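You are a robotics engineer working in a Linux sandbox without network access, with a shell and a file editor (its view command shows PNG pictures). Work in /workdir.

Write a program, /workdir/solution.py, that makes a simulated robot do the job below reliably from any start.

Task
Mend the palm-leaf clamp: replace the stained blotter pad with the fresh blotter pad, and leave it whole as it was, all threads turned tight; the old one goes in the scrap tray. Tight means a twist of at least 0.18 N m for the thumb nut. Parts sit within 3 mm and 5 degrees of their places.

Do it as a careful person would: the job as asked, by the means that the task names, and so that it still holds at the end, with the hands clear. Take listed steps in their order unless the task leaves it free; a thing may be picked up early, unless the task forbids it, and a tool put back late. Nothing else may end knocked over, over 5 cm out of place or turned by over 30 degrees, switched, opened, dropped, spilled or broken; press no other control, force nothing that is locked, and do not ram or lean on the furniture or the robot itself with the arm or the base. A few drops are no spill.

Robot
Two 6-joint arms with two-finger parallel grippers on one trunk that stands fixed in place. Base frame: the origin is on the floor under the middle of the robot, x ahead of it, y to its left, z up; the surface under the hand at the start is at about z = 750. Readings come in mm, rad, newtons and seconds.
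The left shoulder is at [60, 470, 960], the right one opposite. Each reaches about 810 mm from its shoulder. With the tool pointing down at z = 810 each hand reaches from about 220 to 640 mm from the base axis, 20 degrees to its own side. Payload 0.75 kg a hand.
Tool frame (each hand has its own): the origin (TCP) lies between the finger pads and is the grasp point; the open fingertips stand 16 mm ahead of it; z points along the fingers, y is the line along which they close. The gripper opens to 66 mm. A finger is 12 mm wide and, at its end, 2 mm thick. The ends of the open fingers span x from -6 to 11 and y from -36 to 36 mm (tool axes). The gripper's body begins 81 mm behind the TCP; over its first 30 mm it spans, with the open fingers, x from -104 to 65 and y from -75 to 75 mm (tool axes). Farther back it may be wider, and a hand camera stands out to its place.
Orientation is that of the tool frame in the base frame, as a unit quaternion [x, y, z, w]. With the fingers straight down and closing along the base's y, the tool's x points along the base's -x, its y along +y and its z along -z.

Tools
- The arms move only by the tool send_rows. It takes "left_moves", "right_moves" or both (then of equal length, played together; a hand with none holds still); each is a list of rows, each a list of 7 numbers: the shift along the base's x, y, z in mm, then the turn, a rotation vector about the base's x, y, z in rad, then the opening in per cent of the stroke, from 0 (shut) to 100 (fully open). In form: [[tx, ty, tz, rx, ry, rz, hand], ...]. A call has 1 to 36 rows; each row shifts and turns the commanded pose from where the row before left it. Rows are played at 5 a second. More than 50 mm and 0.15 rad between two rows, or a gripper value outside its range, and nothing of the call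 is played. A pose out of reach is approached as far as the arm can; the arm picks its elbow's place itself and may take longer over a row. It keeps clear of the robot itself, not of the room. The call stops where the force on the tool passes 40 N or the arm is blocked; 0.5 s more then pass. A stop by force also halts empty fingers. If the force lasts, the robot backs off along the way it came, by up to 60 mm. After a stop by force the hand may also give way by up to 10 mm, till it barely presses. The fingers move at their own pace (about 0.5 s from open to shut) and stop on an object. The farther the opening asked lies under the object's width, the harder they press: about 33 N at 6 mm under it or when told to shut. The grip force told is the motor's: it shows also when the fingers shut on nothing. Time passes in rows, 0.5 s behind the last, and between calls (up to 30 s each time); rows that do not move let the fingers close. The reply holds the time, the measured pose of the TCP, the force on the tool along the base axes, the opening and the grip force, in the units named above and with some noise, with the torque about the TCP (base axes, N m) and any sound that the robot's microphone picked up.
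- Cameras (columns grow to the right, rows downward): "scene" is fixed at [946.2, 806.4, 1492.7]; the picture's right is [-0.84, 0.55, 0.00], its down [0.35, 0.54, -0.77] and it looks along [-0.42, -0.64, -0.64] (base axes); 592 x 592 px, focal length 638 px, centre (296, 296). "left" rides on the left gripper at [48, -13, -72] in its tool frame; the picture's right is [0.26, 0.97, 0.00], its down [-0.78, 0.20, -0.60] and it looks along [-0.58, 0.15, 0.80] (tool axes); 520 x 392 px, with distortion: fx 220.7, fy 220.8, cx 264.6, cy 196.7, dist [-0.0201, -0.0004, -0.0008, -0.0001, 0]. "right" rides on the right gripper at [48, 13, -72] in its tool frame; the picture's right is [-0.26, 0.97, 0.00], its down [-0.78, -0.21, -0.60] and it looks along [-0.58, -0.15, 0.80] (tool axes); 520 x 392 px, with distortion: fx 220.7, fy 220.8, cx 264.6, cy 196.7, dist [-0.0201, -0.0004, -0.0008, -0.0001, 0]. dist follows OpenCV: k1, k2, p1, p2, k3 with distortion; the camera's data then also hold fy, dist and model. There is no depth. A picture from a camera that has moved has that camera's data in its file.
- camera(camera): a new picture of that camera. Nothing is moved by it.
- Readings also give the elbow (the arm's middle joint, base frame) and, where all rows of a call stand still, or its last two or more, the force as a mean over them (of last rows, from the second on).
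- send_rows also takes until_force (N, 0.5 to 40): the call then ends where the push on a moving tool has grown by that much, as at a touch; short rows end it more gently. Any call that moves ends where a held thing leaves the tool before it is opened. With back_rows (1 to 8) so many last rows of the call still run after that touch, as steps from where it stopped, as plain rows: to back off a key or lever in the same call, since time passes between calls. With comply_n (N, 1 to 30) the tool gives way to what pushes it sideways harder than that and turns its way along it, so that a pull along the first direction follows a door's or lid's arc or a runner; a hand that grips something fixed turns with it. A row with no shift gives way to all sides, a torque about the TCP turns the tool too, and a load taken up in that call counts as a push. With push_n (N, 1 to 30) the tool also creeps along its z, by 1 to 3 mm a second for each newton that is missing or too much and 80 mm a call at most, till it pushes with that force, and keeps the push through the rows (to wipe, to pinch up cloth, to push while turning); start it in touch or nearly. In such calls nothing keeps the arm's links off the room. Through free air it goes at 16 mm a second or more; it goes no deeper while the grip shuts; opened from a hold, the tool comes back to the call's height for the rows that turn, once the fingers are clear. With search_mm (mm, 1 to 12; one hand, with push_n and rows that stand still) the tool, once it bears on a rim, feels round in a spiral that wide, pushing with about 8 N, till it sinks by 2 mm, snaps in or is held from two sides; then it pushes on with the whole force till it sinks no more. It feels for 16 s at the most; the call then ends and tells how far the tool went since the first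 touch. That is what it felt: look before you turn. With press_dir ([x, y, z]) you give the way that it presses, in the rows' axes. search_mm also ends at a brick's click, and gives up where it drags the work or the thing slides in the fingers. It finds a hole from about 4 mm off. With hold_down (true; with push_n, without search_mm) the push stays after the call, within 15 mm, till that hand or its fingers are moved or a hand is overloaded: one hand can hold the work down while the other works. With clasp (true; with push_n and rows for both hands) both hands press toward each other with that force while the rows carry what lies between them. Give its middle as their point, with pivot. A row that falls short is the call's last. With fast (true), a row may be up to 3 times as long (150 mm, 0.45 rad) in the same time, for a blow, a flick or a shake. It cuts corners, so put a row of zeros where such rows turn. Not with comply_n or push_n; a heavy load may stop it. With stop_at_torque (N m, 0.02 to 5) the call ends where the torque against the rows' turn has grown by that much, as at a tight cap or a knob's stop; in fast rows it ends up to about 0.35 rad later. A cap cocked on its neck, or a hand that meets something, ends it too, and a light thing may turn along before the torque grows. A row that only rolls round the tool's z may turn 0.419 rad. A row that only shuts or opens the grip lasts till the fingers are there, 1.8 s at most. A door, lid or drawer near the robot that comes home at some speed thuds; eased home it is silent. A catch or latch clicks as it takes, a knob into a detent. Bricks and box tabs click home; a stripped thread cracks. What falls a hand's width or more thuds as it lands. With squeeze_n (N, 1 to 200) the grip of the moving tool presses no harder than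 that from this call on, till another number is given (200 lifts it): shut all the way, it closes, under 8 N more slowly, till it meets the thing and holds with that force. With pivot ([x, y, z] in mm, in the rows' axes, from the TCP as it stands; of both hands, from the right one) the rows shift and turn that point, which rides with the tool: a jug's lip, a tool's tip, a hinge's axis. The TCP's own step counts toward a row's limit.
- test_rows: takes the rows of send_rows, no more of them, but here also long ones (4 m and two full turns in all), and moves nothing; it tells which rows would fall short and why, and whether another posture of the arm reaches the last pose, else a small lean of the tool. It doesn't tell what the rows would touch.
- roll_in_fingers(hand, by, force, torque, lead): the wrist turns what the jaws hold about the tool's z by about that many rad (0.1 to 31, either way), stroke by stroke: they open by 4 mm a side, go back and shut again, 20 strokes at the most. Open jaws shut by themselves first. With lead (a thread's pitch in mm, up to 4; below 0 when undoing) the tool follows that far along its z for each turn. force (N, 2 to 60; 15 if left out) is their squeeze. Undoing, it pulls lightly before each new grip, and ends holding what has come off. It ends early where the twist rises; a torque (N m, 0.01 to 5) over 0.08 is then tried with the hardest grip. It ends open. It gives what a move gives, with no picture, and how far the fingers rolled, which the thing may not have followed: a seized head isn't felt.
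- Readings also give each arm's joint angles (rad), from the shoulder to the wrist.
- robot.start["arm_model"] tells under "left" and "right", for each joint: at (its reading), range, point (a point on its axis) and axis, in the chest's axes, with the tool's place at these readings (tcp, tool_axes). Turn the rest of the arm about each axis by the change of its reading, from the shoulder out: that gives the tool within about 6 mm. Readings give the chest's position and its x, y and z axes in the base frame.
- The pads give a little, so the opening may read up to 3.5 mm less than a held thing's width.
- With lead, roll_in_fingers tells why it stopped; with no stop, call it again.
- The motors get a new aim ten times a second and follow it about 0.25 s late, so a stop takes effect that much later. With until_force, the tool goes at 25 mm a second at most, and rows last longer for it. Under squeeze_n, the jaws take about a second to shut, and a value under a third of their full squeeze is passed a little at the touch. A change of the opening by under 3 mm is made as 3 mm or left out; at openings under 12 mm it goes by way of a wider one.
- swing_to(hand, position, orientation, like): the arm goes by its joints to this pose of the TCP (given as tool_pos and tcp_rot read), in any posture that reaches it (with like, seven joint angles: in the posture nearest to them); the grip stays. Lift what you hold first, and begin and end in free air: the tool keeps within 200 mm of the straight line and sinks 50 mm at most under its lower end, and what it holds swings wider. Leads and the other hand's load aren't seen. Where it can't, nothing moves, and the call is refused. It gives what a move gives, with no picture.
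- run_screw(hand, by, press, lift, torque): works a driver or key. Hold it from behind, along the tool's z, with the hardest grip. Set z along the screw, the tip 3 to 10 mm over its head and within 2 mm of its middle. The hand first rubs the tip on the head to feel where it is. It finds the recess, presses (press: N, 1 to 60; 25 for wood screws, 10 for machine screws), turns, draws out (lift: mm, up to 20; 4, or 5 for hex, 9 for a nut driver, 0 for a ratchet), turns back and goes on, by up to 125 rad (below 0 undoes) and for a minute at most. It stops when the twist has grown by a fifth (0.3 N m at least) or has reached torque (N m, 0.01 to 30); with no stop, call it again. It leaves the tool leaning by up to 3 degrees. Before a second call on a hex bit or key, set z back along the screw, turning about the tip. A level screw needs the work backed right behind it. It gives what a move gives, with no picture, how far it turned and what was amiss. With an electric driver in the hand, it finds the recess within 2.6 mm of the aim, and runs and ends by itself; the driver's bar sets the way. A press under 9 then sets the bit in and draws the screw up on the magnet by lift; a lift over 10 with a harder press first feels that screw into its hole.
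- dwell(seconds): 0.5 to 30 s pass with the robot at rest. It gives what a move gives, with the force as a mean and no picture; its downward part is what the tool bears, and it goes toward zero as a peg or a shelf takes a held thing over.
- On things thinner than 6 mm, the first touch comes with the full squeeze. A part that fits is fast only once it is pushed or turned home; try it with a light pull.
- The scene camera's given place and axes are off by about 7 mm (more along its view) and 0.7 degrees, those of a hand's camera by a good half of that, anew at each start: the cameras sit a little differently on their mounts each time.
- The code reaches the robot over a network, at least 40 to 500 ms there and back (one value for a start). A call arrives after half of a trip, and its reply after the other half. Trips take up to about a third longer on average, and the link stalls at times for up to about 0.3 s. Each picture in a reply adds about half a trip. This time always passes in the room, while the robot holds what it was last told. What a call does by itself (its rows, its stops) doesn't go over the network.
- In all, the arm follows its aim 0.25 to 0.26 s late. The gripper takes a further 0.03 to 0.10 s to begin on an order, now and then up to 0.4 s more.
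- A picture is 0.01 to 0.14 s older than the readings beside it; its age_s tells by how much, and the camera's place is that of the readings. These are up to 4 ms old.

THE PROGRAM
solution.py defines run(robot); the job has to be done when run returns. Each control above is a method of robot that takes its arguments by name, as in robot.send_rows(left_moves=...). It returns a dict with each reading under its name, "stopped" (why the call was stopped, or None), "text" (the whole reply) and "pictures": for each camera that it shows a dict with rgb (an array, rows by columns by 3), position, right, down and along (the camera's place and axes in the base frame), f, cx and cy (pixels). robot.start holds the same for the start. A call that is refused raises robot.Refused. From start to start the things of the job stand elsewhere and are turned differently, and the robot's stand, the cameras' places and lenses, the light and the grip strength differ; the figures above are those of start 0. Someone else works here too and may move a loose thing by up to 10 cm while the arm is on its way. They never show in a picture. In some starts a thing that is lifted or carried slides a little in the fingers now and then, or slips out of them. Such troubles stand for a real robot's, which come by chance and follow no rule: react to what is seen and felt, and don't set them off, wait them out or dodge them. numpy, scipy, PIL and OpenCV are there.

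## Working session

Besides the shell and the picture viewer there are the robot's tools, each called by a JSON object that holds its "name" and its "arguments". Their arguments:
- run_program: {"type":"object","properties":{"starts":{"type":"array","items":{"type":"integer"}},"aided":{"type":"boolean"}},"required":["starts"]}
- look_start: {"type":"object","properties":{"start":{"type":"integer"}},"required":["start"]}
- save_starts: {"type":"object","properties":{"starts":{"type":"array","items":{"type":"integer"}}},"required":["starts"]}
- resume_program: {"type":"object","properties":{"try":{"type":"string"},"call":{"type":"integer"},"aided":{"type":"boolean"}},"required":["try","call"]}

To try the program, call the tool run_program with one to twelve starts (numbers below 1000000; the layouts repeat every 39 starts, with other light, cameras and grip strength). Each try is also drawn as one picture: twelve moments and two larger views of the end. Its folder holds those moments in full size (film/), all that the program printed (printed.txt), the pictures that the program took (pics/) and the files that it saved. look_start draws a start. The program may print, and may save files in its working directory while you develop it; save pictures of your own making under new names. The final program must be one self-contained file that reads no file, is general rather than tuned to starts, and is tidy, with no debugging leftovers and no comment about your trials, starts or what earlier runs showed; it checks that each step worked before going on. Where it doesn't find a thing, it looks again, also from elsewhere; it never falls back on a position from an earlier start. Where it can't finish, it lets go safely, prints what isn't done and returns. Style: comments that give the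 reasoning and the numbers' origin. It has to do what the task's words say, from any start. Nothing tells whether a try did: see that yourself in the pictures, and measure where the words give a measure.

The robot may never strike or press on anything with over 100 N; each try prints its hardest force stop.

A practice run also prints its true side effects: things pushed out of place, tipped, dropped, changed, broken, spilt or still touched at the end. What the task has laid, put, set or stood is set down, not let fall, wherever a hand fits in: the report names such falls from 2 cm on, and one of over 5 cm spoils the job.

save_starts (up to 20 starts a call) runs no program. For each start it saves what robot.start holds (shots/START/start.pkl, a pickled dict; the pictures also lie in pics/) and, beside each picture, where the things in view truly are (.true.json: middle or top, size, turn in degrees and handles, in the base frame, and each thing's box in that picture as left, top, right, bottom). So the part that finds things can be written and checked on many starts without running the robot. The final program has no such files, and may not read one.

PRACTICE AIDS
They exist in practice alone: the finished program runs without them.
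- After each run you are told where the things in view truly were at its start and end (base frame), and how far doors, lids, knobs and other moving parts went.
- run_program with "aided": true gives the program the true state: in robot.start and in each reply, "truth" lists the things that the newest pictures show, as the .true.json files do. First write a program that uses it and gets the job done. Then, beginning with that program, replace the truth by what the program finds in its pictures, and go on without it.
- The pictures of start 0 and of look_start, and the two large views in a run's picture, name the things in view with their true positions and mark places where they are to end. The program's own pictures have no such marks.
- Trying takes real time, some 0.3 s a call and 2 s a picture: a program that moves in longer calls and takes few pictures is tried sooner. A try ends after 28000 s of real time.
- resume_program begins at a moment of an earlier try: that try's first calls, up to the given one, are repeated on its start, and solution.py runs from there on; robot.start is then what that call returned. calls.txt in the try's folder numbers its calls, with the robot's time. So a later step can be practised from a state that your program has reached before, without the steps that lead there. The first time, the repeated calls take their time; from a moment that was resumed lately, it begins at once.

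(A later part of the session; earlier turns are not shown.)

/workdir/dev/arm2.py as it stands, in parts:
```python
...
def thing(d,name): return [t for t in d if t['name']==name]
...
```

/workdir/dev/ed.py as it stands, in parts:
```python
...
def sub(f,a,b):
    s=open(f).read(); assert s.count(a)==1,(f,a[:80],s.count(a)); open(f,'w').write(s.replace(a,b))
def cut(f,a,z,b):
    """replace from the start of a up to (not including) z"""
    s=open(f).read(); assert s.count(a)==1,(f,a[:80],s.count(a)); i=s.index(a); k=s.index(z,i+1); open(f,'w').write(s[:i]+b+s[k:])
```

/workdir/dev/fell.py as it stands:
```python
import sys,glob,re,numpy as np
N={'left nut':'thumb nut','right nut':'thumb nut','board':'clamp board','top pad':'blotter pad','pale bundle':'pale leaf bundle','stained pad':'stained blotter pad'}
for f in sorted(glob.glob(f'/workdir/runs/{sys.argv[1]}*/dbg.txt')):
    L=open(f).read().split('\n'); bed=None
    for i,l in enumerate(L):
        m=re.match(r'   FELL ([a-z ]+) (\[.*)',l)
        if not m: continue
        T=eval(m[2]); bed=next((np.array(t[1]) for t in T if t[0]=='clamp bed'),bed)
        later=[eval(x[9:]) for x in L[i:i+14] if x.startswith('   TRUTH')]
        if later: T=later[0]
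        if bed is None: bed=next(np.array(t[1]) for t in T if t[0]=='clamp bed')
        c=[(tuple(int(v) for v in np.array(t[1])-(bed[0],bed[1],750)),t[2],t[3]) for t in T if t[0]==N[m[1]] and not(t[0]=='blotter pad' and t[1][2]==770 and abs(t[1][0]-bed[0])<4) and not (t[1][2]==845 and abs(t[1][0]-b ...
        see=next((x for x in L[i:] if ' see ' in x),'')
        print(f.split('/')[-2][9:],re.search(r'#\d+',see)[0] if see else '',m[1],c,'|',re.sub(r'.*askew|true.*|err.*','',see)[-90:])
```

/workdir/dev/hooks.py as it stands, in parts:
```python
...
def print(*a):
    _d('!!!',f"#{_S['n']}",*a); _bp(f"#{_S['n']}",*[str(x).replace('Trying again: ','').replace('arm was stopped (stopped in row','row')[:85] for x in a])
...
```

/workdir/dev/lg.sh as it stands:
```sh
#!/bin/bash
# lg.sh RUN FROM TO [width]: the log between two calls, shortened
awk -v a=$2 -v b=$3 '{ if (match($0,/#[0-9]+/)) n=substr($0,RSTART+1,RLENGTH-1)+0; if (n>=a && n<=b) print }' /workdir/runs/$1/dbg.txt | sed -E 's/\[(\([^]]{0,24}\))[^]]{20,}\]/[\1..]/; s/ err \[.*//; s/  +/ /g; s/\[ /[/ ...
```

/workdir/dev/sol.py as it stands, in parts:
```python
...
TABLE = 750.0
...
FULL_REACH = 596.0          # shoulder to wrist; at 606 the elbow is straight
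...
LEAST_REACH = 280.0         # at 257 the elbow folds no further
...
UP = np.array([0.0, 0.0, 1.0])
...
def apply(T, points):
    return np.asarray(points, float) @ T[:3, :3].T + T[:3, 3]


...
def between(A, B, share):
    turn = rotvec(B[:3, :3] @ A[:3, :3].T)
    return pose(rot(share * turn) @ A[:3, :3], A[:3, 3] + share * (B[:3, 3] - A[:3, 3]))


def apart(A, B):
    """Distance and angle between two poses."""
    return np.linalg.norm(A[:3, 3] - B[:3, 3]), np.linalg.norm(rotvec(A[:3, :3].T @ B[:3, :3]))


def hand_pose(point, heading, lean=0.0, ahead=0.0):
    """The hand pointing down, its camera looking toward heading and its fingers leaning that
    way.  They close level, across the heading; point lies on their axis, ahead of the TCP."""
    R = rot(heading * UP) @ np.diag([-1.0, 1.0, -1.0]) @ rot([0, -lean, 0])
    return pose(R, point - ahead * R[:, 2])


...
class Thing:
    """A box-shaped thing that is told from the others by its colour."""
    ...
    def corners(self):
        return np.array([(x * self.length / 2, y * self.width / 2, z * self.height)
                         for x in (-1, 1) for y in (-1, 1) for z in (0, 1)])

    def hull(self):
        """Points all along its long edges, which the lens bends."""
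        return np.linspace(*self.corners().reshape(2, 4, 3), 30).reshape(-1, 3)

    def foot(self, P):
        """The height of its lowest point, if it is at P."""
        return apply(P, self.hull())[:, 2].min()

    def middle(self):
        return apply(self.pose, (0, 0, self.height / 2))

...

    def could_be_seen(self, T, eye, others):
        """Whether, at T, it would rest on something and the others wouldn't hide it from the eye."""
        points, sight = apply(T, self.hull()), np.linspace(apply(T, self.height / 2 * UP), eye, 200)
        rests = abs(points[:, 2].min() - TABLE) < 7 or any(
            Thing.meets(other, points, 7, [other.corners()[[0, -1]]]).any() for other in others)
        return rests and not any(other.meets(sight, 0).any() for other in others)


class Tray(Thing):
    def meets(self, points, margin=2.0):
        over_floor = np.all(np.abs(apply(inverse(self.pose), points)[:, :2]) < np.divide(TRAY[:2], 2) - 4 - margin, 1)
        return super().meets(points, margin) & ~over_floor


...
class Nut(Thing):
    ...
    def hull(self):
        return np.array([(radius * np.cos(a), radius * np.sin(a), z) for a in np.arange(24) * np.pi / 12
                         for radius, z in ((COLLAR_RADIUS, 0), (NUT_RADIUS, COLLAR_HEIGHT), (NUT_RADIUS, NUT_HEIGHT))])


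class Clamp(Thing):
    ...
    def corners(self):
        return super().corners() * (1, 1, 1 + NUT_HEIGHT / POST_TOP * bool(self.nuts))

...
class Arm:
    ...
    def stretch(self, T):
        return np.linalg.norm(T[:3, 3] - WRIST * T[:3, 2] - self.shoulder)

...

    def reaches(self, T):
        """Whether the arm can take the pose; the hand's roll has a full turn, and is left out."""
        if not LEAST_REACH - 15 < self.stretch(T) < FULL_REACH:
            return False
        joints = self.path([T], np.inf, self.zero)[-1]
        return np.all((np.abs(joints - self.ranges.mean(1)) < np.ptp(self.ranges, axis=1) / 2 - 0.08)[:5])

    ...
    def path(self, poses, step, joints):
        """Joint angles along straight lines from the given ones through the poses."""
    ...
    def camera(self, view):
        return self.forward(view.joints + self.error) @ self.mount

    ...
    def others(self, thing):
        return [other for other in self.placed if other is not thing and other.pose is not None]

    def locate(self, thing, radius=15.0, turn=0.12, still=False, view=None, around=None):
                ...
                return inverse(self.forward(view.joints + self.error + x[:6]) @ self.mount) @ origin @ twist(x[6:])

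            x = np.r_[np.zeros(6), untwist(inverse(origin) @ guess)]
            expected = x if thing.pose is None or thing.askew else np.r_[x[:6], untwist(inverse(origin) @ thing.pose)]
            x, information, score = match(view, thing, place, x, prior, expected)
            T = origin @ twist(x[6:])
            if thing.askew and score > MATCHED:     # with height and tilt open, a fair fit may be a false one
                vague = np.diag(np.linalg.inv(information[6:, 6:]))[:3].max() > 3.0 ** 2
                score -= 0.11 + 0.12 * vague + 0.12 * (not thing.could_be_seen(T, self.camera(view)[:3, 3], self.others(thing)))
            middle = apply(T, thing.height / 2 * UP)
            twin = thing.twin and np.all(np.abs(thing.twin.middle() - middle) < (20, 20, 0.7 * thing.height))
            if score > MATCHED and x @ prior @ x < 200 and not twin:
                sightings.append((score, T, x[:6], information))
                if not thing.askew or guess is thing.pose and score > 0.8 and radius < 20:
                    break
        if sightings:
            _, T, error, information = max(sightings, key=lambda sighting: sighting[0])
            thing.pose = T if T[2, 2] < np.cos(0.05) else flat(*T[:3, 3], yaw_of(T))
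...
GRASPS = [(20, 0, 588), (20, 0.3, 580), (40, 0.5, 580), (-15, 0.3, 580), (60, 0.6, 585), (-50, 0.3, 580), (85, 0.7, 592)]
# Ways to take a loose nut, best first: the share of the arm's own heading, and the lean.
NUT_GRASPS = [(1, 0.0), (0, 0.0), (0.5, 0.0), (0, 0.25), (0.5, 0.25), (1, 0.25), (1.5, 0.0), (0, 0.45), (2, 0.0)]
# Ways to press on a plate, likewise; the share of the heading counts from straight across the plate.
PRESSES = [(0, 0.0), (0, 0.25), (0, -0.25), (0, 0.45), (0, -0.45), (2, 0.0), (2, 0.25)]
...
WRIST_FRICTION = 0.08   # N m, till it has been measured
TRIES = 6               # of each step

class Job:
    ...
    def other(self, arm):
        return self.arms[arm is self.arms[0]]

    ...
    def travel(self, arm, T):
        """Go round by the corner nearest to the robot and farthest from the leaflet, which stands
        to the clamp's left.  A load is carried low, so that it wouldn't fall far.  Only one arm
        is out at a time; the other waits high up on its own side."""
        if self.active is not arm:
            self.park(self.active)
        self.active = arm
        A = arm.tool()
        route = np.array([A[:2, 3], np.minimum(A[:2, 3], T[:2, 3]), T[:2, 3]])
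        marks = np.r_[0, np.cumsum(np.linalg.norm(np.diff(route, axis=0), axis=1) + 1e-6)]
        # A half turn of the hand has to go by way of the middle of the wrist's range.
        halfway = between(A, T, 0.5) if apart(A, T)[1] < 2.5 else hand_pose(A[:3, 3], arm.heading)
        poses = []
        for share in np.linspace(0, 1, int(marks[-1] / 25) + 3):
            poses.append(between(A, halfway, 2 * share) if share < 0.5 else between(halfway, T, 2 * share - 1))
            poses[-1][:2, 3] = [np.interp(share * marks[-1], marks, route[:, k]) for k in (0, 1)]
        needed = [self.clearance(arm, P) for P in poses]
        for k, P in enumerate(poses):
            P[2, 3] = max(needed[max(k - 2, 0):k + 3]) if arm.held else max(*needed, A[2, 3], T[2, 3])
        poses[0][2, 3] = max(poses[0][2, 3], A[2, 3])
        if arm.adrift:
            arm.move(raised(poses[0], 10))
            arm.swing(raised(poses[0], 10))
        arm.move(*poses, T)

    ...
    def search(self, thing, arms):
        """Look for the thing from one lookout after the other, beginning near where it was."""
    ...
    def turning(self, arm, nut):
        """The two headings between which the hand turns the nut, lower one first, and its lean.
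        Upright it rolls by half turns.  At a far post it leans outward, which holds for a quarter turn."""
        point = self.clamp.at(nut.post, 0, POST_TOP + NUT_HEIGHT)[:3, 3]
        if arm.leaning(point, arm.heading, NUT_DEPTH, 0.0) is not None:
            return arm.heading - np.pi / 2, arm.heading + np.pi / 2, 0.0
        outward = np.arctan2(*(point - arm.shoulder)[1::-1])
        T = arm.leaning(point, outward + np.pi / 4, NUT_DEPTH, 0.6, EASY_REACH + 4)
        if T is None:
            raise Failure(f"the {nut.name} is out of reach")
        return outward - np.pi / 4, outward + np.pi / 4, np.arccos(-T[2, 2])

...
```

View /workdir/v/a.png

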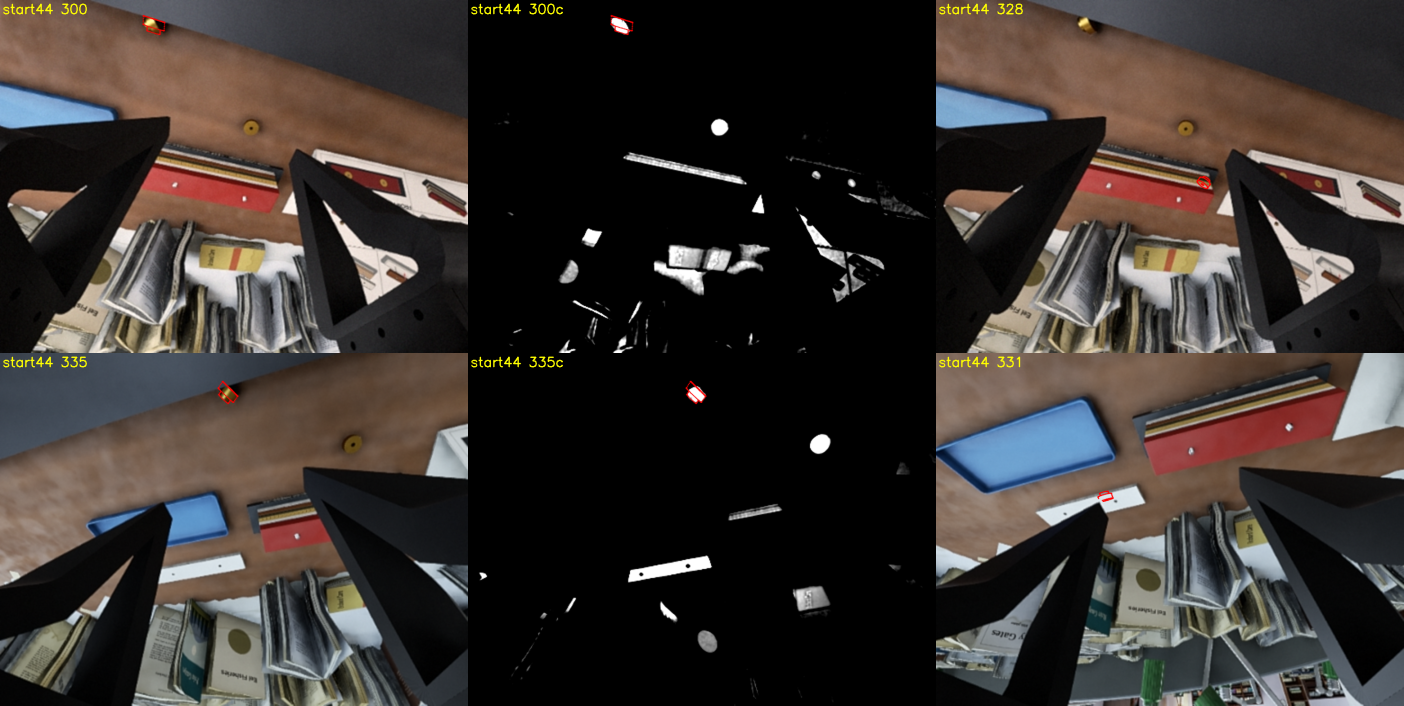

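```bash
cd /workdir && cat > dev/fo.py <<'E'
"""fo.py PREFIX: offset of the program's frame from the true one over a try (sightings of clamp and nuts on it)"""
import sys,glob,re,numpy as np
for f in sorted(sum((glob.glob(f'/workdir/runs/{a}*/dbg.txt') for a in sys.argv[1:]),[])):
    out=[]
    for l in open(f,errors='ignore'):
        m=re.search(r'#(\d+) see l (clamp|left nut|right nut) (still)? *\[.*OK \[ *([-\d.]+) +([-\d.]+).*true \[([-\d.]+), ([-\d.]+)',l)
        if m and (m[2]=='clamp' or float(m[6])>400): out.append((int(m[1]),float(m[4])-float(m[6]),float(m[5])-float(m[7])))
    if not out: continue
    o=np.array(out); pick=[o[np.abs(o[:,0]-n).argmin()] for n in (20,45,100,130,250,300,400,500,600,700,800)]
    print(f.split('/')[-2],' '.join(f'({p[1]:+.0f},{p[2]:+.0f})' for p in pick))
E
python3 dev/fo.py 030 035; python3 dev/fell.py 035; python3 dev/fell.py 028 | grep nut
```

```text
030_start40 (-1,-1) (-1,-1) (-2,-1) (-1,-0) (-0,-1) (-1,-1) (-1,-2) (-2,-2) (+1,-0) (+0,+0) (-0,+1)
030_start41 (+0,-0) (-0,+0) (-0,-0) (+0,+1) (+0,+2) (-2,+0) (-1,-0) (+0,-1) (+0,+0) (+1,+0) (+0,-0)
030_start48 (-11,-4) (-11,-3) (-11,-3) (-12,-2) (-12,-1) (-12,-2) (-13,-2) (-12,-3) (-11,-2) (-12,-2) (-11,-5)
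030_start49 (-1,-3) (-1,-4) (-1,-4) (-1,-4) (+1,-4) (-0,-4) (-1,-6) (-2,-5) (-3,-4) (-2,-2) (-2,-2)
030_start50 (+3,+2) (+4,+2) (+4,+2) (+4,+2) (+4,+2) (+3,+2) (+2,+0) (+2,+0) (+6,-1) (+6,-2) (+2,+3)
030_start69 (-6,-2) (-4,-2) (-4,-2) (-6,-2) (-7,-1) (-7,+0) (-10,+0) (-8,-1) (-9,-1) (-6,-2) (-6,-2)
030_start71 (+3,-1) (+3,-1) (+4,-1) (+4,-1) (+4,-1) (+4,-1) (+4,-1) (+4,-1) (+4,-1) (+4,-1) (+4,-1)
030_start73 (-6,+1) (-6,+1) (-6,+1) (-6,+1) (-6,+1) (-6,+1) (-8,+2) (-4,+1) (-6,+1) (-5,-1) (-5,-1)
030_start76 (+8,-2) (+8,-2) (+8,-2) (+9,-3) (+8,-3) (+7,-3) (+5,-3) (+5,-3) (+9,-4) (+8,-5) (+9,-5)
030_start77 (-3,-1) (-3,-1) (-3,-1) (-4,-0) (-4,+1) (-4,+1) (-5,-0) (-6,-0) (-4,-2) (-4,-2) (-4,-2)
030_start82 (+2,+1) (+3,-1) (+4,-1) (+4,-1) (+5,+0) (+5,-1) (+2,+0) (+2,-1) (-1,-2) (+2,-2) (+2,+0)
030_start89 (+3,+1) (+3,+1) (+3,+1) (+3,+1) (+5,+1) (+5,+1) (+4,-0) (+4,-2) (+6,-2) (+5,-3) (+5,-3)
035_start42 (+1,+0) (+1,-0) (+1,-1) (+0,-1) (-0,-1) (+2,-2) (-0,-2) (-0,-2) (-0,-2) (-0,-2) (-0,-2)
035_start44 (+16,-2) (+17,-3) (+17,-2) (+17,-2) (+18,-3) (+16,-1) (+17,-3) (+18,-2) (+18,-2) (+18,-2) (+18,-2)
035_start45 (-5,-2) (-4,-2) (-4,-2) (-6,-0) (-5,-0) (-4,+0) (-5,-1) (-6,-0) (-6,-0) (-6,-0) (-6,-0)
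035_start46 (+2,+2) (+2,+1) (+1,+1) (+3,+1) (+3,+1) (+4,+2) (+4,+2) (+4,+2) (+4,+2) (+4,+2) (+4,+2)
035_start47 (-12,-1) (-11,-1) (-11,-1) (-12,-0) (-12,+1) (-12,+1) (-12,+1) (-12,+1) (-12,+1) (-12,+1) (-12,+1)
035_start52 (-2,+0) (-1,-1) (-0,-1) (-2,+1) (-2,+1) (-0,+0) (-1,+0) (+1,-0) (+1,+0) (+1,+0) (+1,+0)
035_start54 (-7,-0) (-7,-2) (-7,-2) (-7,-1) (-7,-1) (-7,-1) (-8,-2) (-7,-1) (-7,-1) (-7,-1) (-7,-1)
035_start55 (+4,-0) (+4,-0) (+5,+0) (+5,+0) (+4,-1) (+4,-1) (+4,-2) (+4,-2) (+4,-2) (+4,-2) (+4,-2)
10 #118 left nut [((-127, 42, 8), -163.0, 180)] |  [(0.0, 54), (1.0, 1), (1.0, 0)] FAIL [395.1 168.7 873.8] 77.6 
10 #217 right nut [] |  [(1.0, 20)] OK [329.1  40.4 749.8] 60.7  
16 #115 left nut [((-24, 61, 95), -132.0, 0)] |  [(1.0, 1)] OK [390.5  76.8 838.1] 66.0 
16 #208 right nut [((-110, 41, 8), -156.0, 0), ((-123, -68, 8), -129.0, 0)] |  [(0.35, 0), (1.0, 0)] OK [287.9 -57.  751. ] 45.6 
19 #118 left nut [((-6, 70, 98), -117.0, 35)] |  [(0.88, 2), (0.82, 7), (0.8, 9), (0.84, 2), (0.95, 0)] OK [498.2 185.  825.9] 81.0 
19 #278 right nut [((-6, 70, 98), -115.0, 32), ((-54, -66, 8), -130.0, 0)] |  [(0.68, 9), (1.0, 0)] OK [447.9  46.8 750.8] 67.1 
22 #118 left nut [((-50, 47, 8), -152.0, 0)] |  [(0.26, 0), (1.0, 0)] OK [354.6   7.8 753.8] 47.6 
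22 #208 right nut [((-50, 47, 8), -152.0, 0), ((-16, -68, 98), -75.0, 52)] | 74, 4), (0.75, 0), (0.71, 0), (0.72, 1), (0.7, 0), (0.69, 0)] OK [347.1  19.6 739.5] 84.1 
29 #110 left nut [((-22, 58, 95), -130.0, 0)] |  [(1.0, 2)] OK [432.  221.5 836.8] 65.7 
29 #206 right nut [((-100, 38, 8), -110.0, 0), ((-20, -66, 95), -126.0, 0)] |  [(1.0, 0)] OK [432.5  97.1 837.4] 72.8 
3 #112 left nut [((-61, 48, 8), -161.0, 0)] |  [(0.0, 52), (1.0, 0)] OK [403.1 167.  754.4] 40.3 
3 #280 right nut [((-110, 32, 8), 110.0, 0), ((-72, -57, 8), -115.0, 0)] |  [(0.28, 1), (1.0, 0)] OK [392.5  62.4 751.3] 81.7 
32 #111 left nut [((-100, 33, 13), -170.0, 90)] |  [(0.25, 0), (1.0, 1), (1.0, 0)] FAIL [400.4 213.7 874.6] 83.3 
32 #222 right nut [((-100, 34, 13), -170.0, 90), ((-115, -73, 13), 98.0, 90)] |  [(0.0, 85)] FAIL [390.3  90.3 861.5] 74.6 
38 #132 left nut [((-60, 51, 8), -161.0, 0)] |  [(0.0, 54), (1.0, 0)] OK [396.  115.6 750.9] 37.4 
38 #329 right nut [((-113, 39, 8), 117.0, 0), ((-88, 34, 12), 151.0, 52)] |  [(0.0, 80)] FAIL [409.4   0.5 856.4] 79.5 
5 #111 left nut [((-25, 63, 95), -134.0, 0)] |  [(1.0, 2)] OK [399.7 124.2 837.5] 65.9 
5 #268 right nut [((-112, 54, 8), -156.0, 0), ((-16, -65, 95), -79.0, 0)] |  [(1.0, 0)] OK [411.   -2.3 836.9] 80.6 
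6 #112 left nut [((-61, 60, 8), -165.0, 0)] |  [(0.0, 42), (1.0, 0)] OK [340.  124.8 753.2] 34.1 
6  right nut [((-109, 55, 8), 115.0, 0), ((0, -65, 100), -78.0, 0)] | Traceback (most recent call last):
  File "/workdir/dev/fell.py", line 11, in <module>
    if bed is None: bed=next(np.array(t[1]) for t in T if t[0]=='clamp bed')
                        ~~~~^^^^^^^^^^^^^^^^^^^^^^^^^^^^^^^^^^^^^^^^^^^^^^^^
StopIteration
```

```bash
cd /workdir && dev/lg.sh 035_start54 352 442 170 | grep -av -E ' (down|move)\*? l|TRUTH' ; dev/lg.sh 035_start55 397 440 170 | grep -av -E ' (down|move)\*? l|TRUTH'
```

```text
!!! #352 Trying again: the left arm was stopped (CHAOS top pad).
#355 t=575.4 find_again ['top pad']
 #356 see l top pad askew [(0.98, 22), (0.98, 22)] OK [329.1 59.4 758.7] 91.3 true [338.0, 62.0, 764.0] -90.0 159
 #357 see l left nut [(0.97, 0)] OK [294.7 109.6 750.9] 1.2 true [303.0, 112.0, 758.0] 154.0 0
 #358 see l right nut [(0.97, 0), (0.86, 0)] OK [297.6 62.3 751. ] 9.9 true [305.0, 65.0, 758.0] -158.0 0
 #359 see l board [(1.0, 0)] OK [245. 216. 750.] 89.5 true [256.0, 219.0, 758.0] -92.0 0
#359 t=575.4 take_plate ['left', 'top pad']
#359 t=575.4 pull_clear ['left', 'top pad']
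 #363 see l top pad askew [(1.0, 0)] OK [328.4 59. 758.6] 91.5 true [338.0, 62.0, 764.0] -90.0 159
#366 t=600.2 find_again ['top pad']
 #367 see l top pad askew [(1.0, 23), (1.0, 3)] OK [313.9 62.1 758.8] 93.4 true [324.0, 65.0, 764.0] -88.0 159
 #368 see l left nut [(0.95, 0), (0.88, 0)] OK [280.1 110.4 750.5] 1.2 true [289.0, 113.0, 758.0] 160.0 0
 #369 see l right nut [(0.9, 0)] OK [282.8 62. 750.4] 9.9 true [291.0, 65.0, 758.0] -155.0 0
 #370 see l board [(1.0, 0)] OK [242.3 215.7 750. ] 88.5 true [254.0, 219.0, 758.0] -93.0 0
#370 t=600.2 pull_clear ['left', 'top pad']
 #374 see l top pad askew [(1.0, 0)] OK [314. 62.2 758.3] 93.5 true [324.0, 65.0, 764.0] -88.0 159
#377 t=622.1 find_again ['top pad']
 #378 see l top pad askew [(1.0, 24), (1.0, 3)] OK [306.8 63.5 759. ] 94.7 true [317.0, 66.0, 764.0] -87.0 158
 #379 see l left nut [(0.88, 0), (0.85, 0)] OK [272.5 111. 750.3] 1.2 true [282.0, 114.0, 758.0] 161.0 0
 #380 see l right nut [(0.92, 0)] OK [276.4 62.2 750.4] 9.9 true [285.0, 65.0, 758.0] -154.0 0
 #381 see l board [(1.0, 0)] OK [238.7 215.9 750. ] 86.1 true [251.0, 220.0, 758.0] -95.0 0
#381 t=622.1 pull_clear ['left', 'top pad']
 #385 see l top pad askew [(1.0, 0)] OK [306.6 63.2 758.8] 94.7 true [317.0, 66.0, 764.0] -87.0 158
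#388 t=643.8 find_again ['top pad']
 #389 see l top pad askew [(1.0, 4), (1.0, 4)] OK [290.8 63.6 759.5] 95.9 true [301.0, 66.0, 764.0] -85.0 157
 #390 see l left nut [(0.88, 0), (0.86, 0)] OK [257.9 110.9 750.3] 1.2 true [267.0, 114.0, 758.0] 162.0 0
 #391 see l right nut [(0.91, 0)] OK [262.6 61.5 750. ] 9.9 true [271.0, 65.0, 758.0] -153.0 0
 #392 see l board [(1.0, 0)] OK [232.2 217. 750. ] 81.5 true [244.0, 221.0, 758.0] -100.0 0
#392 t=643.8 pull_clear ['left', 'top pad']
 #396 see l top pad askew [(1.0, 0)] OK [290.7 62.9 759.5] 95.9 true [301.0, 66.0, 764.0] -85.0 157
#399 t=665.6 find_again ['top pad']
 #400 see l top pad askew [(1.0, 23), (1.0, 3)] OK [272.5 61.6 759.2] 93.9 true [282.0, 65.0, 764.0] -87.0 159
 #401 see l left nut [(0.85, 0)] OK [240.3 60.8 750.5] 1.2 true [249.0, 64.0, 758.0] -155.0 0
 #402 see l right nut [(0.89, 0), (0.57, 0)] FAIL [262.6 61.5 750. ] 9.9 true [249.0, 64.0, 758.0] -155.0 0
 #403 see l board [(1.0, 0)] OK [224.4 218.1 750. ] 76.5 true [236.0, 222.0, 758.0] -105.0 0
 #407 see l right nut [(1.0, 0), (0.47, 0)] FAIL [262.6 61.5 750. ] 9.9 true [249.0, 64.0, 758.0] -155.0 0
 #409 see l right nut [(0.9, 0), (0.76, 0)] OK [244. 111.2 750.2] 9.9 true [250.0, 115.0, 760.0] 159.0 18
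 #411 see l top pad askew [(1.0, 0)] OK [273.7 62.2 759. ] 93.6 true [282.0, 65.0, 764.0] -87.0 159
 #413 see l top pad askew [(1.0, 0)] OK [274.2 61.9 758.8] 93.6 true [282.0, 65.0, 764.0] -87.0 159
 #415 grip top pad gap 49.0 force 32.4 moved [0.2 -0.4 -0.1]
 #417 hold top pad [(1.0, 0)] OK gap 49.0 moved [-0.1 -0.1 -0.3] [0.2 0.2 -0. ] at [275.5 61.9 822.1] tilt [20.3 0.6] true [283.0, 64.0, 822.0] -87.0 159
#417 t=700.7 set_down ['left']
 #419 hold top pad [(1.0, 0)] OK gap 49.0 moved [0. -0. 0.] [0.1 -0. 0. ] at [289.2 -39.7 780.9] tilt [0.1 0. ] true [297.0, -38.0, 782.0] -91.0 180
 #425 see l top pad [(1.0, 0)] OK [289.9 -41. 750. ] 89.9 
#425 t=713.7 take_plate ['left', 'top pad']
 #427 see l top pad [(1.0, 0)] OK [289.6 -41.3 750. ] 89.9 
 #429 see l top pad [(1.0, 0)] OK [290.2 -41.3 750. ] 89.9 
 #431 grip top pad gap 49.0 force 33.3 moved [0.1 0. 0. ]
 #433 hold top pad [(1.0, 0)] OK gap 49.0 moved [0.2 0.1 -0.3] [-0.1 0.1 -0.1] at [289.6 -40.6 794. ] tilt [-0.1 -0. ] true [297.0, -38.0, 794.0] -91.0 180
#433 t=726.2 set_down ['left']
 #435 hold top pad [(1.0, 0)] OK gap 49.0 moved [0. 0. -0.] [0. 0. -0.] at [227.8 214.7 800.4] tilt [-0.5 0.8] true [233.0, 219.0, 800.0] -105.0 179
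 #441 see l top pad [(1.0, 1)] OK [221.9 221.5 766. ] 77.4 true [229.0, 224.0, 771.0] -104.0 180
=== #441 t=741.0 STEP take the pale bundle off
#441 t=741.0 take_plate ['left', 'pale bundle']
!!! #397 Trying again: the left arm was stopped (CHAOS top pad).
#400 t=759.3 find_again ['top pad']
 #401 see l top pad askew [(0.84, 16), (0.83, 16)] FAIL [385.4 15.7 856. ] 90.2 true [410.0, 17.0, 770.0] -90.0 0
 #405 see l top pad askew [(0.98, 21), (0.98, 19)] OK [340.6 16.1 759. ] 89.6 true [338.0, 18.0, 763.0] -90.0 161
 #406 see l left nut [(1.0, 0)] OK [304.8 48.5 751.2] -0.0 true [301.0, 50.0, 758.0] -26.0 0
 #407 see l right nut [(1.0, 0)] OK [308.5 -128.9 750.8] -0.0 true [305.0, -128.0, 758.0] -25.0 0
 #408 see l board [(1.0, 0)] OK [254. 219. 750.] 89.7 true [250.0, 220.0, 758.0] -91.0 180
#408 t=771.9 take_plate ['left', 'top pad']
#408 t=771.9 pull_clear ['left', 'top pad']
 #410 see l top pad askew [(1.0, 0)] OK [340.6 15.4 758.3] 89.8 true [338.0, 18.0, 763.0] -90.0 161
#413 t=797.2 find_again ['top pad']
 #414 see l top pad askew [(1.0, 3), (1.0, 3)] OK [314.5 17.2 758.9] 89.8 true [312.0, 20.0, 763.0] -90.0 160
 #415 see l left nut [(0.92, 0)] OK [281. 49.8 750.2] -0.0 true [277.0, 52.0, 758.0] -23.0 0
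 #416 see l right nut [(1.0, 0)] OK [308.9 -129.6 751.1] -0.0 true [305.0, -128.0, 758.0] -25.0 0
 #417 see l board [(1.0, 0)] OK [253.8 218. 750. ] 89.7 true [250.0, 220.0, 758.0] -91.0 180
#417 t=797.2 pull_clear ['left', 'top pad']
 #421 see l top pad askew [(1.0, 0)] OK [314.2 17.4 758.9] 89.8 true [312.0, 20.0, 763.0] -90.0 160
#424 t=821.4 find_again ['top pad']
 #425 see l top pad askew [(1.0, 10), (1.0, 10)] OK [317.9 19.3 750.1] 87.7 
 #426 see l left nut [(1.0, 0)] OK [273.3 50.4 749.9] -0.0 
 #427 see l right nut [(1.0, 0)] OK [309.2 -130.3 750.7] -0.0 
 #428 see l board [(1.0, 0)] OK [253.7 217.6 750. ] 89.8 
 #432 see l top pad askew [(0.95, 0)] OK [317.6 21.1 751.6] 87.5 
 #435 see l top pad askew [(1.0, 0)] OK [317.5 20.6 750.8] 87.5 
 #438 grip top pad gap 49.0 force 31.0 moved [-0.2 0.3 0.1]
 #440 hold top pad [(1.0, 0)] OK gap 49.0 moved [0.2 0. -0.2] [0.1 0.2 -0.2] at [315.9 22.5 858.4] tilt [0.5 -0.5] true [311.0, 23.0, 859.0] -93.0 179
!!! #440 STEP FAILED take the top pad off there is no room on the table for the top pad
 LEFT [('blotter pad', [410.0, 17.0, 770.0], -90.0, 0), ('fresh blotter pad', [527.0, -382.0, 755.0], -93.0, 0), ('pale leaf bundle', [409.0, 17.0, 804.0], -90.0, 0), ('b
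```

```bash
cd /workdir && dev/lg.sh 035_start45 287 352 170 | grep -av -E 'TRUTH' | cut -c1-150 | head -70;  dev/lg.sh 035_start45 498 530 170 | grep -av -E ' (down|move)\*? l|TRUTH'
```

```text
 #287 move l [250. 241. 800.] miss [93.9 -154.9 83.1] [0.7 0.4 -0.2] F [7.1, -9.6, -0.9] r 299
!!! #287 Trying again: the left arm was stopped (CHAOS board).
 #290 move l [343. 86. 943.] miss [0.9 -3. 14.2] [-1.8 -0.8 -0.2] F [0.5, -0.4, -3.5] r 512
#290 t=517.0 find_again ['board']
 #291 see l board askew [(1.0, 23), (1.0, 23)] OK [325.7 71. 760.3] 86.9 true [334.0, 70.0, 767.0] -93.0 159
 #292 see l left nut [(1.0, 0), (0.81, 0)] OK [298.3 119.5 750.1] -0.0 true [304.0, 119.0, 758.0] 89.0 0
 #293 see l right nut [(1.0, 0)] OK [287.7 73.4 751.4] 9.1 true [293.0, 72.0, 758.0] -160.0 0
#293 t=517.0 take_plate ['left', 'board']
#293 t=517.0 pull_clear ['left', 'board']
 #294 move l [343. 83. 967.] miss [1.2 -2.5 13.7] [-1.9 -0.7 -0. ] F [1.3, -0.9, -4.1] r 518
 #296 move l [329. 71. 846.] miss [0.2 -0.7 0.5] [-0.1 -0.2 -0.4] F [1.4, -1.5, 3.7] r 488
 #297 see l board askew [(1.0, 0)] OK [326.3 69.1 760. ] 87.0 true [334.0, 70.0, 767.0] -93.0 159
 #298 down l [329. 69. 801.] miss [-0.3 0.4 0.6] [-0.1 0.1 0.1] F [-4.9, 7.4, 1.3] r 484
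 #300 move* l [312. 72. 857.] miss [-0.1 -0. -9.5] [0.3 0.2 -0.4] F [0.9, 0.4, -5.9] r 475
#300 t=543.6 find_again ['board']
 #301 see l board askew [(1.0, 22), (1.0, 22)] OK [313.9 71.7 759.2] 90.6 true [321.0, 73.0, 767.0] -89.0 160
 #302 see l left nut [(0.81, 0)] OK [280.1 119.2 749.8] -0.0 true [285.0, 120.0, 758.0] 91.0 0
 #303 see l right nut [(0.82, 0), (0.8, 0)] OK [281.8 71.3 749.6] 9.1 true [286.0, 72.0, 758.0] -157.0 0
#303 t=543.6 pull_clear ['left', 'board']
 #304 move l [312. 72. 889.] miss [-0.2 -0.3 -8.6] [0. 0.1 -0.3] F [0.5, -1.0, -4.4] r 483
 #306 move l [317. 72. 845.] miss [-1. 0.1 0.9] [-0.1 0.1 -0.2] F [0.5, -1.7, 3.8] r 481
 #307 see l board askew [(1.0, 0)] OK [314. 71.7 759.2] 90.6 true [321.0, 73.0, 767.0] -89.0 160
 #308 down l [317. 72. 800.] miss [-1.1 0.7 -0.7] [0.1 0.1 -0.2] F [-3.0, 3.3, -0.1] r 475
 #310 move* l [308. 73. 856.] miss [-0.8 0.8 -8.8] [0.4 0.2 -0. ] F [1.3, -0.7, -4.6] r 472
#310 t=566.9 find_again ['board']
 #311 see l board askew [(1.0, 22), (1.0, 22)] OK [307.6 74.4 759.4] 94.0 true [315.0, 76.0, 767.0] -86.0 160
 #312 see l left nut [(0.81, 0)] OK [271.7 119.8 750.2] -0.0 true [276.0, 121.0, 758.0] 92.0 0
 #313 see l right nut [(0.84, 0), (0.81, 0)] OK [276.1 70.9 750. ] 9.1 true [281.0, 72.0, 758.0] -153.0 0
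#313 t=566.9 pull_clear ['left', 'board']
 #314 move l [307. 74. 889.] miss [-1.1 0.3 -8.3] [0. 0.1 -0.3] F [0.8, -1.1, -4.2] r 480
 #316 move l [310. 75. 845.] miss [0.3 -1.3 1.5] [-0. -0. -0.2] F [0.8, -0.9, 3.5] r 475
 #317 see l board askew [(1.0, 0)] OK [307.5 74.4 759.6] 94.0 true [315.0, 76.0, 767.0] -86.0 160
 #318 down l [310. 74. 800.] miss [0.8 -2. 0.9] [-0.2 -0.2 -0.3] F [0.5, 0.3, 0.7] r 469
 #320 move* l [294. 73. 857.] miss [-0.1 0.8 -8.6] [0.4 0.2 -0. ] F [-0.7, -0.1, -5.4] r 465
#320 t=590.8 find_again ['board']
 #321 see l board askew [(1.0, 23), (1.0, 23)] OK [292.8 76.2 760. ] 97.7 true [301.0, 78.0, 767.0] -82.0 159
 #322 see l left nut [(0.83, 0)] OK [256. 119.9 750.5] 0.0 true [261.0, 121.0, 758.0] 94.0 0
 #323 see l right nut [(0.83, 0), (0.8, 0)] OK [263.8 69.3 750.2] 9.1 true [269.0, 70.0, 758.0] -150.0 0
#323 t=590.8 pull_clear ['left', 'board']
 #324 move l [294. 74. 858.] miss [0.5 -0.9 -7.2] [-0.2 -0.1 0. ] F [1.9, -1.8, -5.0] r 466
 #326 move l [296. 77. 846.] miss [0.3 1.1 -1.4] [0.1 -0. 0.1] F [-3.2, 4.1, 3.1] r 466
 #327 see l board askew [(1.0, 0)] OK [292.8 76. 759.7] 97.7 true [301.0, 78.0, 767.0] -82.0 159
 #328 down l [296. 76. 800.] miss [0.6 0.2 0. ] [-0.2 0. 0.1] F [-0.4, -0.2, 1.1] r 460
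 #330 move* l [279. 74. 858.] miss [-1.1 1.6 -8. ] [0.4 0.1 -0. ] F [0.0, -1.5, -5.9] r 458
#330 t=614.2 find_again ['board']
 #331 see l board askew [(1.0, 24), (1.0, 24)] OK [277.8 75.7 760.5] 101.4 true [286.0, 78.0, 767.0] -78.0 158
 #332 see l left nut [(0.8, 0)] OK [240.3 118.3 749.9] 0.0 true [245.0, 119.0, 758.0] 93.0 0
 #333 see l right nut [(0.81, 0), (0.81, 0)] OK [251.3 66.3 750.2] 9.1 true [256.0, 68.0, 758.0] -146.0 0
 #334 move l [278. 76. 860.] miss [-0.9 0.7 -6.5] [0.2 0.2 0. ] F [-0.8, 0.3, -4.3] r 457
 #336 move l [278. 117. 841.] miss [0.5 1. -1.2] [0.2 0.1 -0.3] F [0.0, 0.3, 2.7] r 452
 #337 see l board askew [(1.0, 0)] OK [277.5 76.4 761. ] 101.1 true [286.0, 78.0, 767.0] -78.0 158
 #338 move l [275. 137. 842.] miss [0.4 -0.4 -0.9] [0. -0.2 0.1] F [6.7, -6.0, -2.8] r 436
 #339 see l board askew [(0.97, 0)] OK [277.5 76.1 760.6] 101.1 true [286.0, 78.0, 767.0] -78.0 158
 #340 move l [278. 117. 841.] miss [-0.5 0.2 0.2] [0.1 0.1 0.3] F [-5.7, 6.0, 0.6] r 452
 #341 see l board askew [(0.97, 0)] OK [277.4 76.3 760.8] 101.1 true [286.0, 78.0, 767.0] -78.0 158
 #342 down l [278. 117. 796.] miss [0.6 0.8 -0.7] [0. 0.1 0.2] F [-4.9, 4.4, 0.8] r 448
 #343 down l [278. 117. 796.] miss [1.1 -0.6 -0.8] [-0.1 -0.2 -0.1] F [1.1, -0.5, -0.2] r 448
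 #344 down l [278. 117. 796.] miss [0.1 -0.6 0.9] [0. -0.1 0.1] F [-5.2, 5.8, 1.4] r 448
 #345 see l board askew [(1.0, 0)] OK [277.8 75.8 760. ] 101.1 true [286.0, 78.0, 767.0] -78.0 158
 #346 move l [275. 136. 840.] miss [-0.1 0.6 -0.1] [0. -0.1 -0.1] F [7.0, -6.8, -2.2] r 435
 #347 see l board askew [(0.98, 0)] OK [277.5 76. 760.5] 101.1 true [286.0, 78.0, 767.0] -78.0 158
 #348 move l [278. 117. 841.] miss [-0.8 0.6 -0.6] [-0. 0.3 -0.1] F [-4.6, 6.7, 1.0] r 452
 #349 see l board askew [(1.0, 0)] OK [277.3 76.2 761.1] 101.1 true [286.0, 78.0, 767.0] -78.0 158
 #350 move l [274. 137. 842.] miss [1.3 0.2 -1.5] [0.3 -0.2 -0. ] F [6.9, -7.3, -3.3] r 436
 #351 see l board askew [(0.99, 0)] OK [277.4 75.8 760.8] 101.1 true [286.0, 78.0, 767.0] -78.0 158
!!! #351 Trying again: the hand doesn't come to rest over the board.
 #498 grip pale bundle gap 49.1 force 32.5 moved [0.2 -0.2 -0.5]
 #500 hold pale bundle [(1.0, 0)] OK gap 49.1 moved [-0.9 0.1 -0.2] [-0.1 -0. -0. ] at [403. 66.1 859.9] tilt [0.2 -0.5] true [409.0, 67.0, 860.0] -90.0 1
#500 t=922.8 set_down ['left']
 STOP 501 stopped in row 8 (left hand): the held thing left the tool; the commanded pose is now the 
!!! #501 Trying again: the left arm was stopped (stopped in row 8 (left hand): the held thing left the tool; the commanded pose is now the measured one).
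#504 t=930.2 find_again ['pale bundle']
 #505 see l pale bundle askew [(1.0, 21), (1.0, 21)] OK [303.4 79. 758. ] 72.3 true [311.0, 79.0, 764.0] -107.0 19
 #506 see l left nut [(1.0, 0), (1.0, 0)] OK [221. 120.1 750.1] -0.0 true [227.0, 121.0, 758.0] 106.0 0
 #507 see l right nut [(1.0, 0)] OK [249.1 67.7 751.4] 9.1 true [255.0, 68.0, 758.0] -145.0 0
 #508 see l top pad [(1.0, 0)] OK [274.1 230.3 766. ] 83.0 true [279.0, 231.0, 771.0] -97.0 0
#508 t=930.2 take_plate ['left', 'pale bundle']
 #512 see l pale bundle askew [(1.0, 0)] OK [303.4 79.6 759.1] 72.3 true [311.0, 79.0, 764.0] -107.0 19
 #514 see l pale bundle askew [(1.0, 0)] OK [303.3 79.5 757.8] 72.3 true [311.0, 79.0, 764.0] -107.0 19
 #516 grip pale bundle gap 49.1 force 32.5 moved [0.1 -0.2 0.1]
 #518 hold pale bundle [(1.0, 0)] OK gap 49.1 moved [-0.6 -0.1 -0.1] [0.1 0. -0.4] at [305.4 78.6 869.1] tilt [17.7 -6.2] true [311.0, 79.0, 869.0] -108.0 19
#518 t=956.0 set_down ['left']
 #520 hold pale bundle [(1.0, 0)] OK gap 49.1 moved [-0.1 -0. -0. ] [-0.1 -0. 0. ] at [289.1 -31.7 784.2] tilt [-0.3 0.3] true [296.0, -31.0, 784.0] -90.0 0
 #530 see l pale bundle [(1.0, 0)] OK [292.1 -33. 750. ] 90.3 true [298.0, -33.0, 756.0] -89.0 0
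#530 t=982.6 take_plate ['left', 'pale bundle']
```

```bash
cd /workdir && mkdir -p bak11 && cp dev/p*.py dev/hooks.py bak11/ && cat dev/ed.py && cat > /tmp/e1.py <<'E'
import sys; sys.path.insert(0,'dev')
from ed import *
# ---- wrist roll
sub(r,'''    def reaches(self, T):
        """Whether the arm can take the pose; the hand's roll has a full turn, and is left out."""
        if not LEAST_REACH - 15 < self.stretch(T) < FULL_REACH:
            return False
''','''    def outward(self, point):
        return np.arctan2(*(point - self.shoulder)[1::-1])

    def roll(self, T):
        """The hand's heading, counted from the outward one; the wrist allows nearly a half turn either way."""
        return (np.arctan2(-T[0, 1], T[1, 1]) - self.outward(T[:3, 3]) + np.pi) % (2 * np.pi) - np.pi

    def reaches(self, T):
        if not LEAST_REACH - 15 < self.stretch(T) < FULL_REACH or abs(self.roll(T)) > 2.7:
            return False
''')
sub(j,'''        # A half turn of the hand has to go by way of the middle of the wrist's range.
        halfway = between(A, T, 0.5) if apart(A, T)[1] < 2.5 else hand_pose(A[:3, 3], arm.heading)
''','''        # For a wide turn of the hand, the shorter way round may lie outside the wrist's range.
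        headings = [arm.outward(P[:3, 3]) + arm.roll(P) for P in (A, T)]
        halfway = between(A, T, 0.5) if np.ptp(headings) < 2.5 else hand_pose(A[:3, 3], np.mean(headings))
''')
sub(j,"        outward = np.arctan2(*(point - arm.shoulder)[1::-1])\n","        outward = arm.outward(point)\n")
# ---- ways
cut(j,"# Ways to take a loose nut","# Ways to press",'''# Ways to take a loose nut, best first: the heading, as a multiple of the arm's own, and the lean.
NUT_GRASPS = sorted(((share, lean) for share in np.arange(-1, 3, 0.5) for lean in (0, 0.25, -0.25, 0.45, -0.5, 0.7)),
                    key=lambda way: abs(way[0] - 0.8) + 4 * abs(way[1]))
''')
sub(j,"TRIES = 6               # of each step","TRIES = 10              # of each step")
# ---- nut resting test
sub(v,'''    def could_be_seen(self, T, eye, others):
        """Whether, at T, it would rest on something and the others wouldn't hide it from the eye."""
        points, sight = apply(T, self.hull()), np.linspace(apply(T, self.height / 2 * UP), eye, 200)
        rests = abs(points[:, 2].min() - TABLE) < 7 or any(
            Thing.meets(other, points, 7, [other.corners()[[0, -1]]]).any() for other in others)
        return''','''    def rests_on(self, other, T):
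        return Thing.meets(other, apply(T, self.hull()), 7, [other.corners()[[0, -1]]]).any()

    def could_be_seen(self, T, eye, others):
        """Whether, at T, it would rest on something and the others wouldn't hide it from the eye."""
        sight = np.linspace(apply(T, self.height / 2 * UP), eye, 200)
        rests = abs(self.foot(T) - TABLE) < 7 or any(self.rests_on(other, T) for other in others)
        return''')
sub(v,'''    def meets(self, points, margin=2.0):
        return np.linalg.norm(points - self.middle()''','''    def rests_on(self, other, T):
        """Unlike a plate, it can't overhang."""
        return other.meets(np.array([(*apply(T, self.height / 2 * UP)[:2], self.foot(T) - 2)]), 6).any()

    def meets(self, points, margin=2.0):
        return np.linalg.norm(points - self.middle()''')
sub(r,'''                score -= 0.11 + 0.12 * vague + 0.12 * (not thing.could_be_seen(T, self.camera(view)[:3, 3], self.others(thing)))
''','''                possible = thing.could_be_seen(T, self.camera(view)[:3, 3], self.others(thing))
                score -= 0.11 + 0.12 * vague + 0.15 * (not possible)
''')
E
python3 /tmp/e1.py; cat dev/t7.py; cat dev/build.sh
```

```text
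g,v,r,j='dev/p1_geo.py','dev/p2_vis.py','dev/p3_arm.py','dev/p4_job.py'
def sub(f,a,b):
    s=open(f).read(); assert s.count(a)==1,(f,a[:80],s.count(a)); open(f,'w').write(s.replace(a,b))
def cut(f,a,z,b):
    """replace from the start of a up to (not including) z"""
    s=open(f).read(); assert s.count(a)==1,(f,a[:80],s.count(a)); i=s.index(a); k=s.index(z,i+1); open(f,'w').write(s[:i]+b+s[k:])
"""replay of the askew sightings against the truth"""
import sys,time; sys.path.insert(0,'/workdir/dev')
from rp import *
NAMES={'stained pad':'stained blotter pad','fresh pad':'fresh blotter pad','top pad':'blotter pad','pale bundle':'pale leaf bundle','board':'clamp board','left nut':'thumb nut','right nut':'thumb nut'}
for d in sorted(sum((glob.glob('/workdir/runs/'+a+'*') for a in sys.argv[1:]),[])):
    run=d.split('/')[-1]; out=[]
    for e in load(run):
        if e['kind']!='locate' or not pickle.loads(e['state'])[1].askew: continue
        t0=time.process_time(); arm,thing,view,ok,P=replay(e)
        tr=[t for t in e['truth'] or [] if t['name']==NAMES[thing.name] and 'centre' in t]
        def off(P):
            c=apply(P,thing.height/2*UP); t=min(tr,key=lambda t:np.linalg.norm(c-t['centre'])) if tr else None
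            if t is None: return 'X'
            dd=c-t['centre']; tilt=np.degrees(np.arccos(P[2,2]))
            return 'g' if np.hypot(*dd[:2])<22 and abs(dd[2])<5 and min(abs(tilt-t['tilt']),abs(180-tilt-t['tilt']) if isinstance(thing,Plate) else 99)<12 else 'B'
        print(run,e['n'],thing.name.replace(' ','_'),'old',off(e['pose']) if e['ok'] else '-','new',off(P) if ok else '-','raw',max([m[2] for m in M]+[0]),'r',e['args'][0],f't {time.process_time()-t0:.1f}',flush=True)
#!/bin/bash
cd /workdir
cat dev/p1_geo.py dev/p2_vis.py dev/p3_arm.py dev/p4_job.py > dev/sol.py
if [ "$1" = final ]; then cp dev/sol.py solution.py; else cat dev/sol.py dev/hooks.py $1 > solution.py; fi
python -c "import ast;ast.parse(open('solution.py').read())"
```

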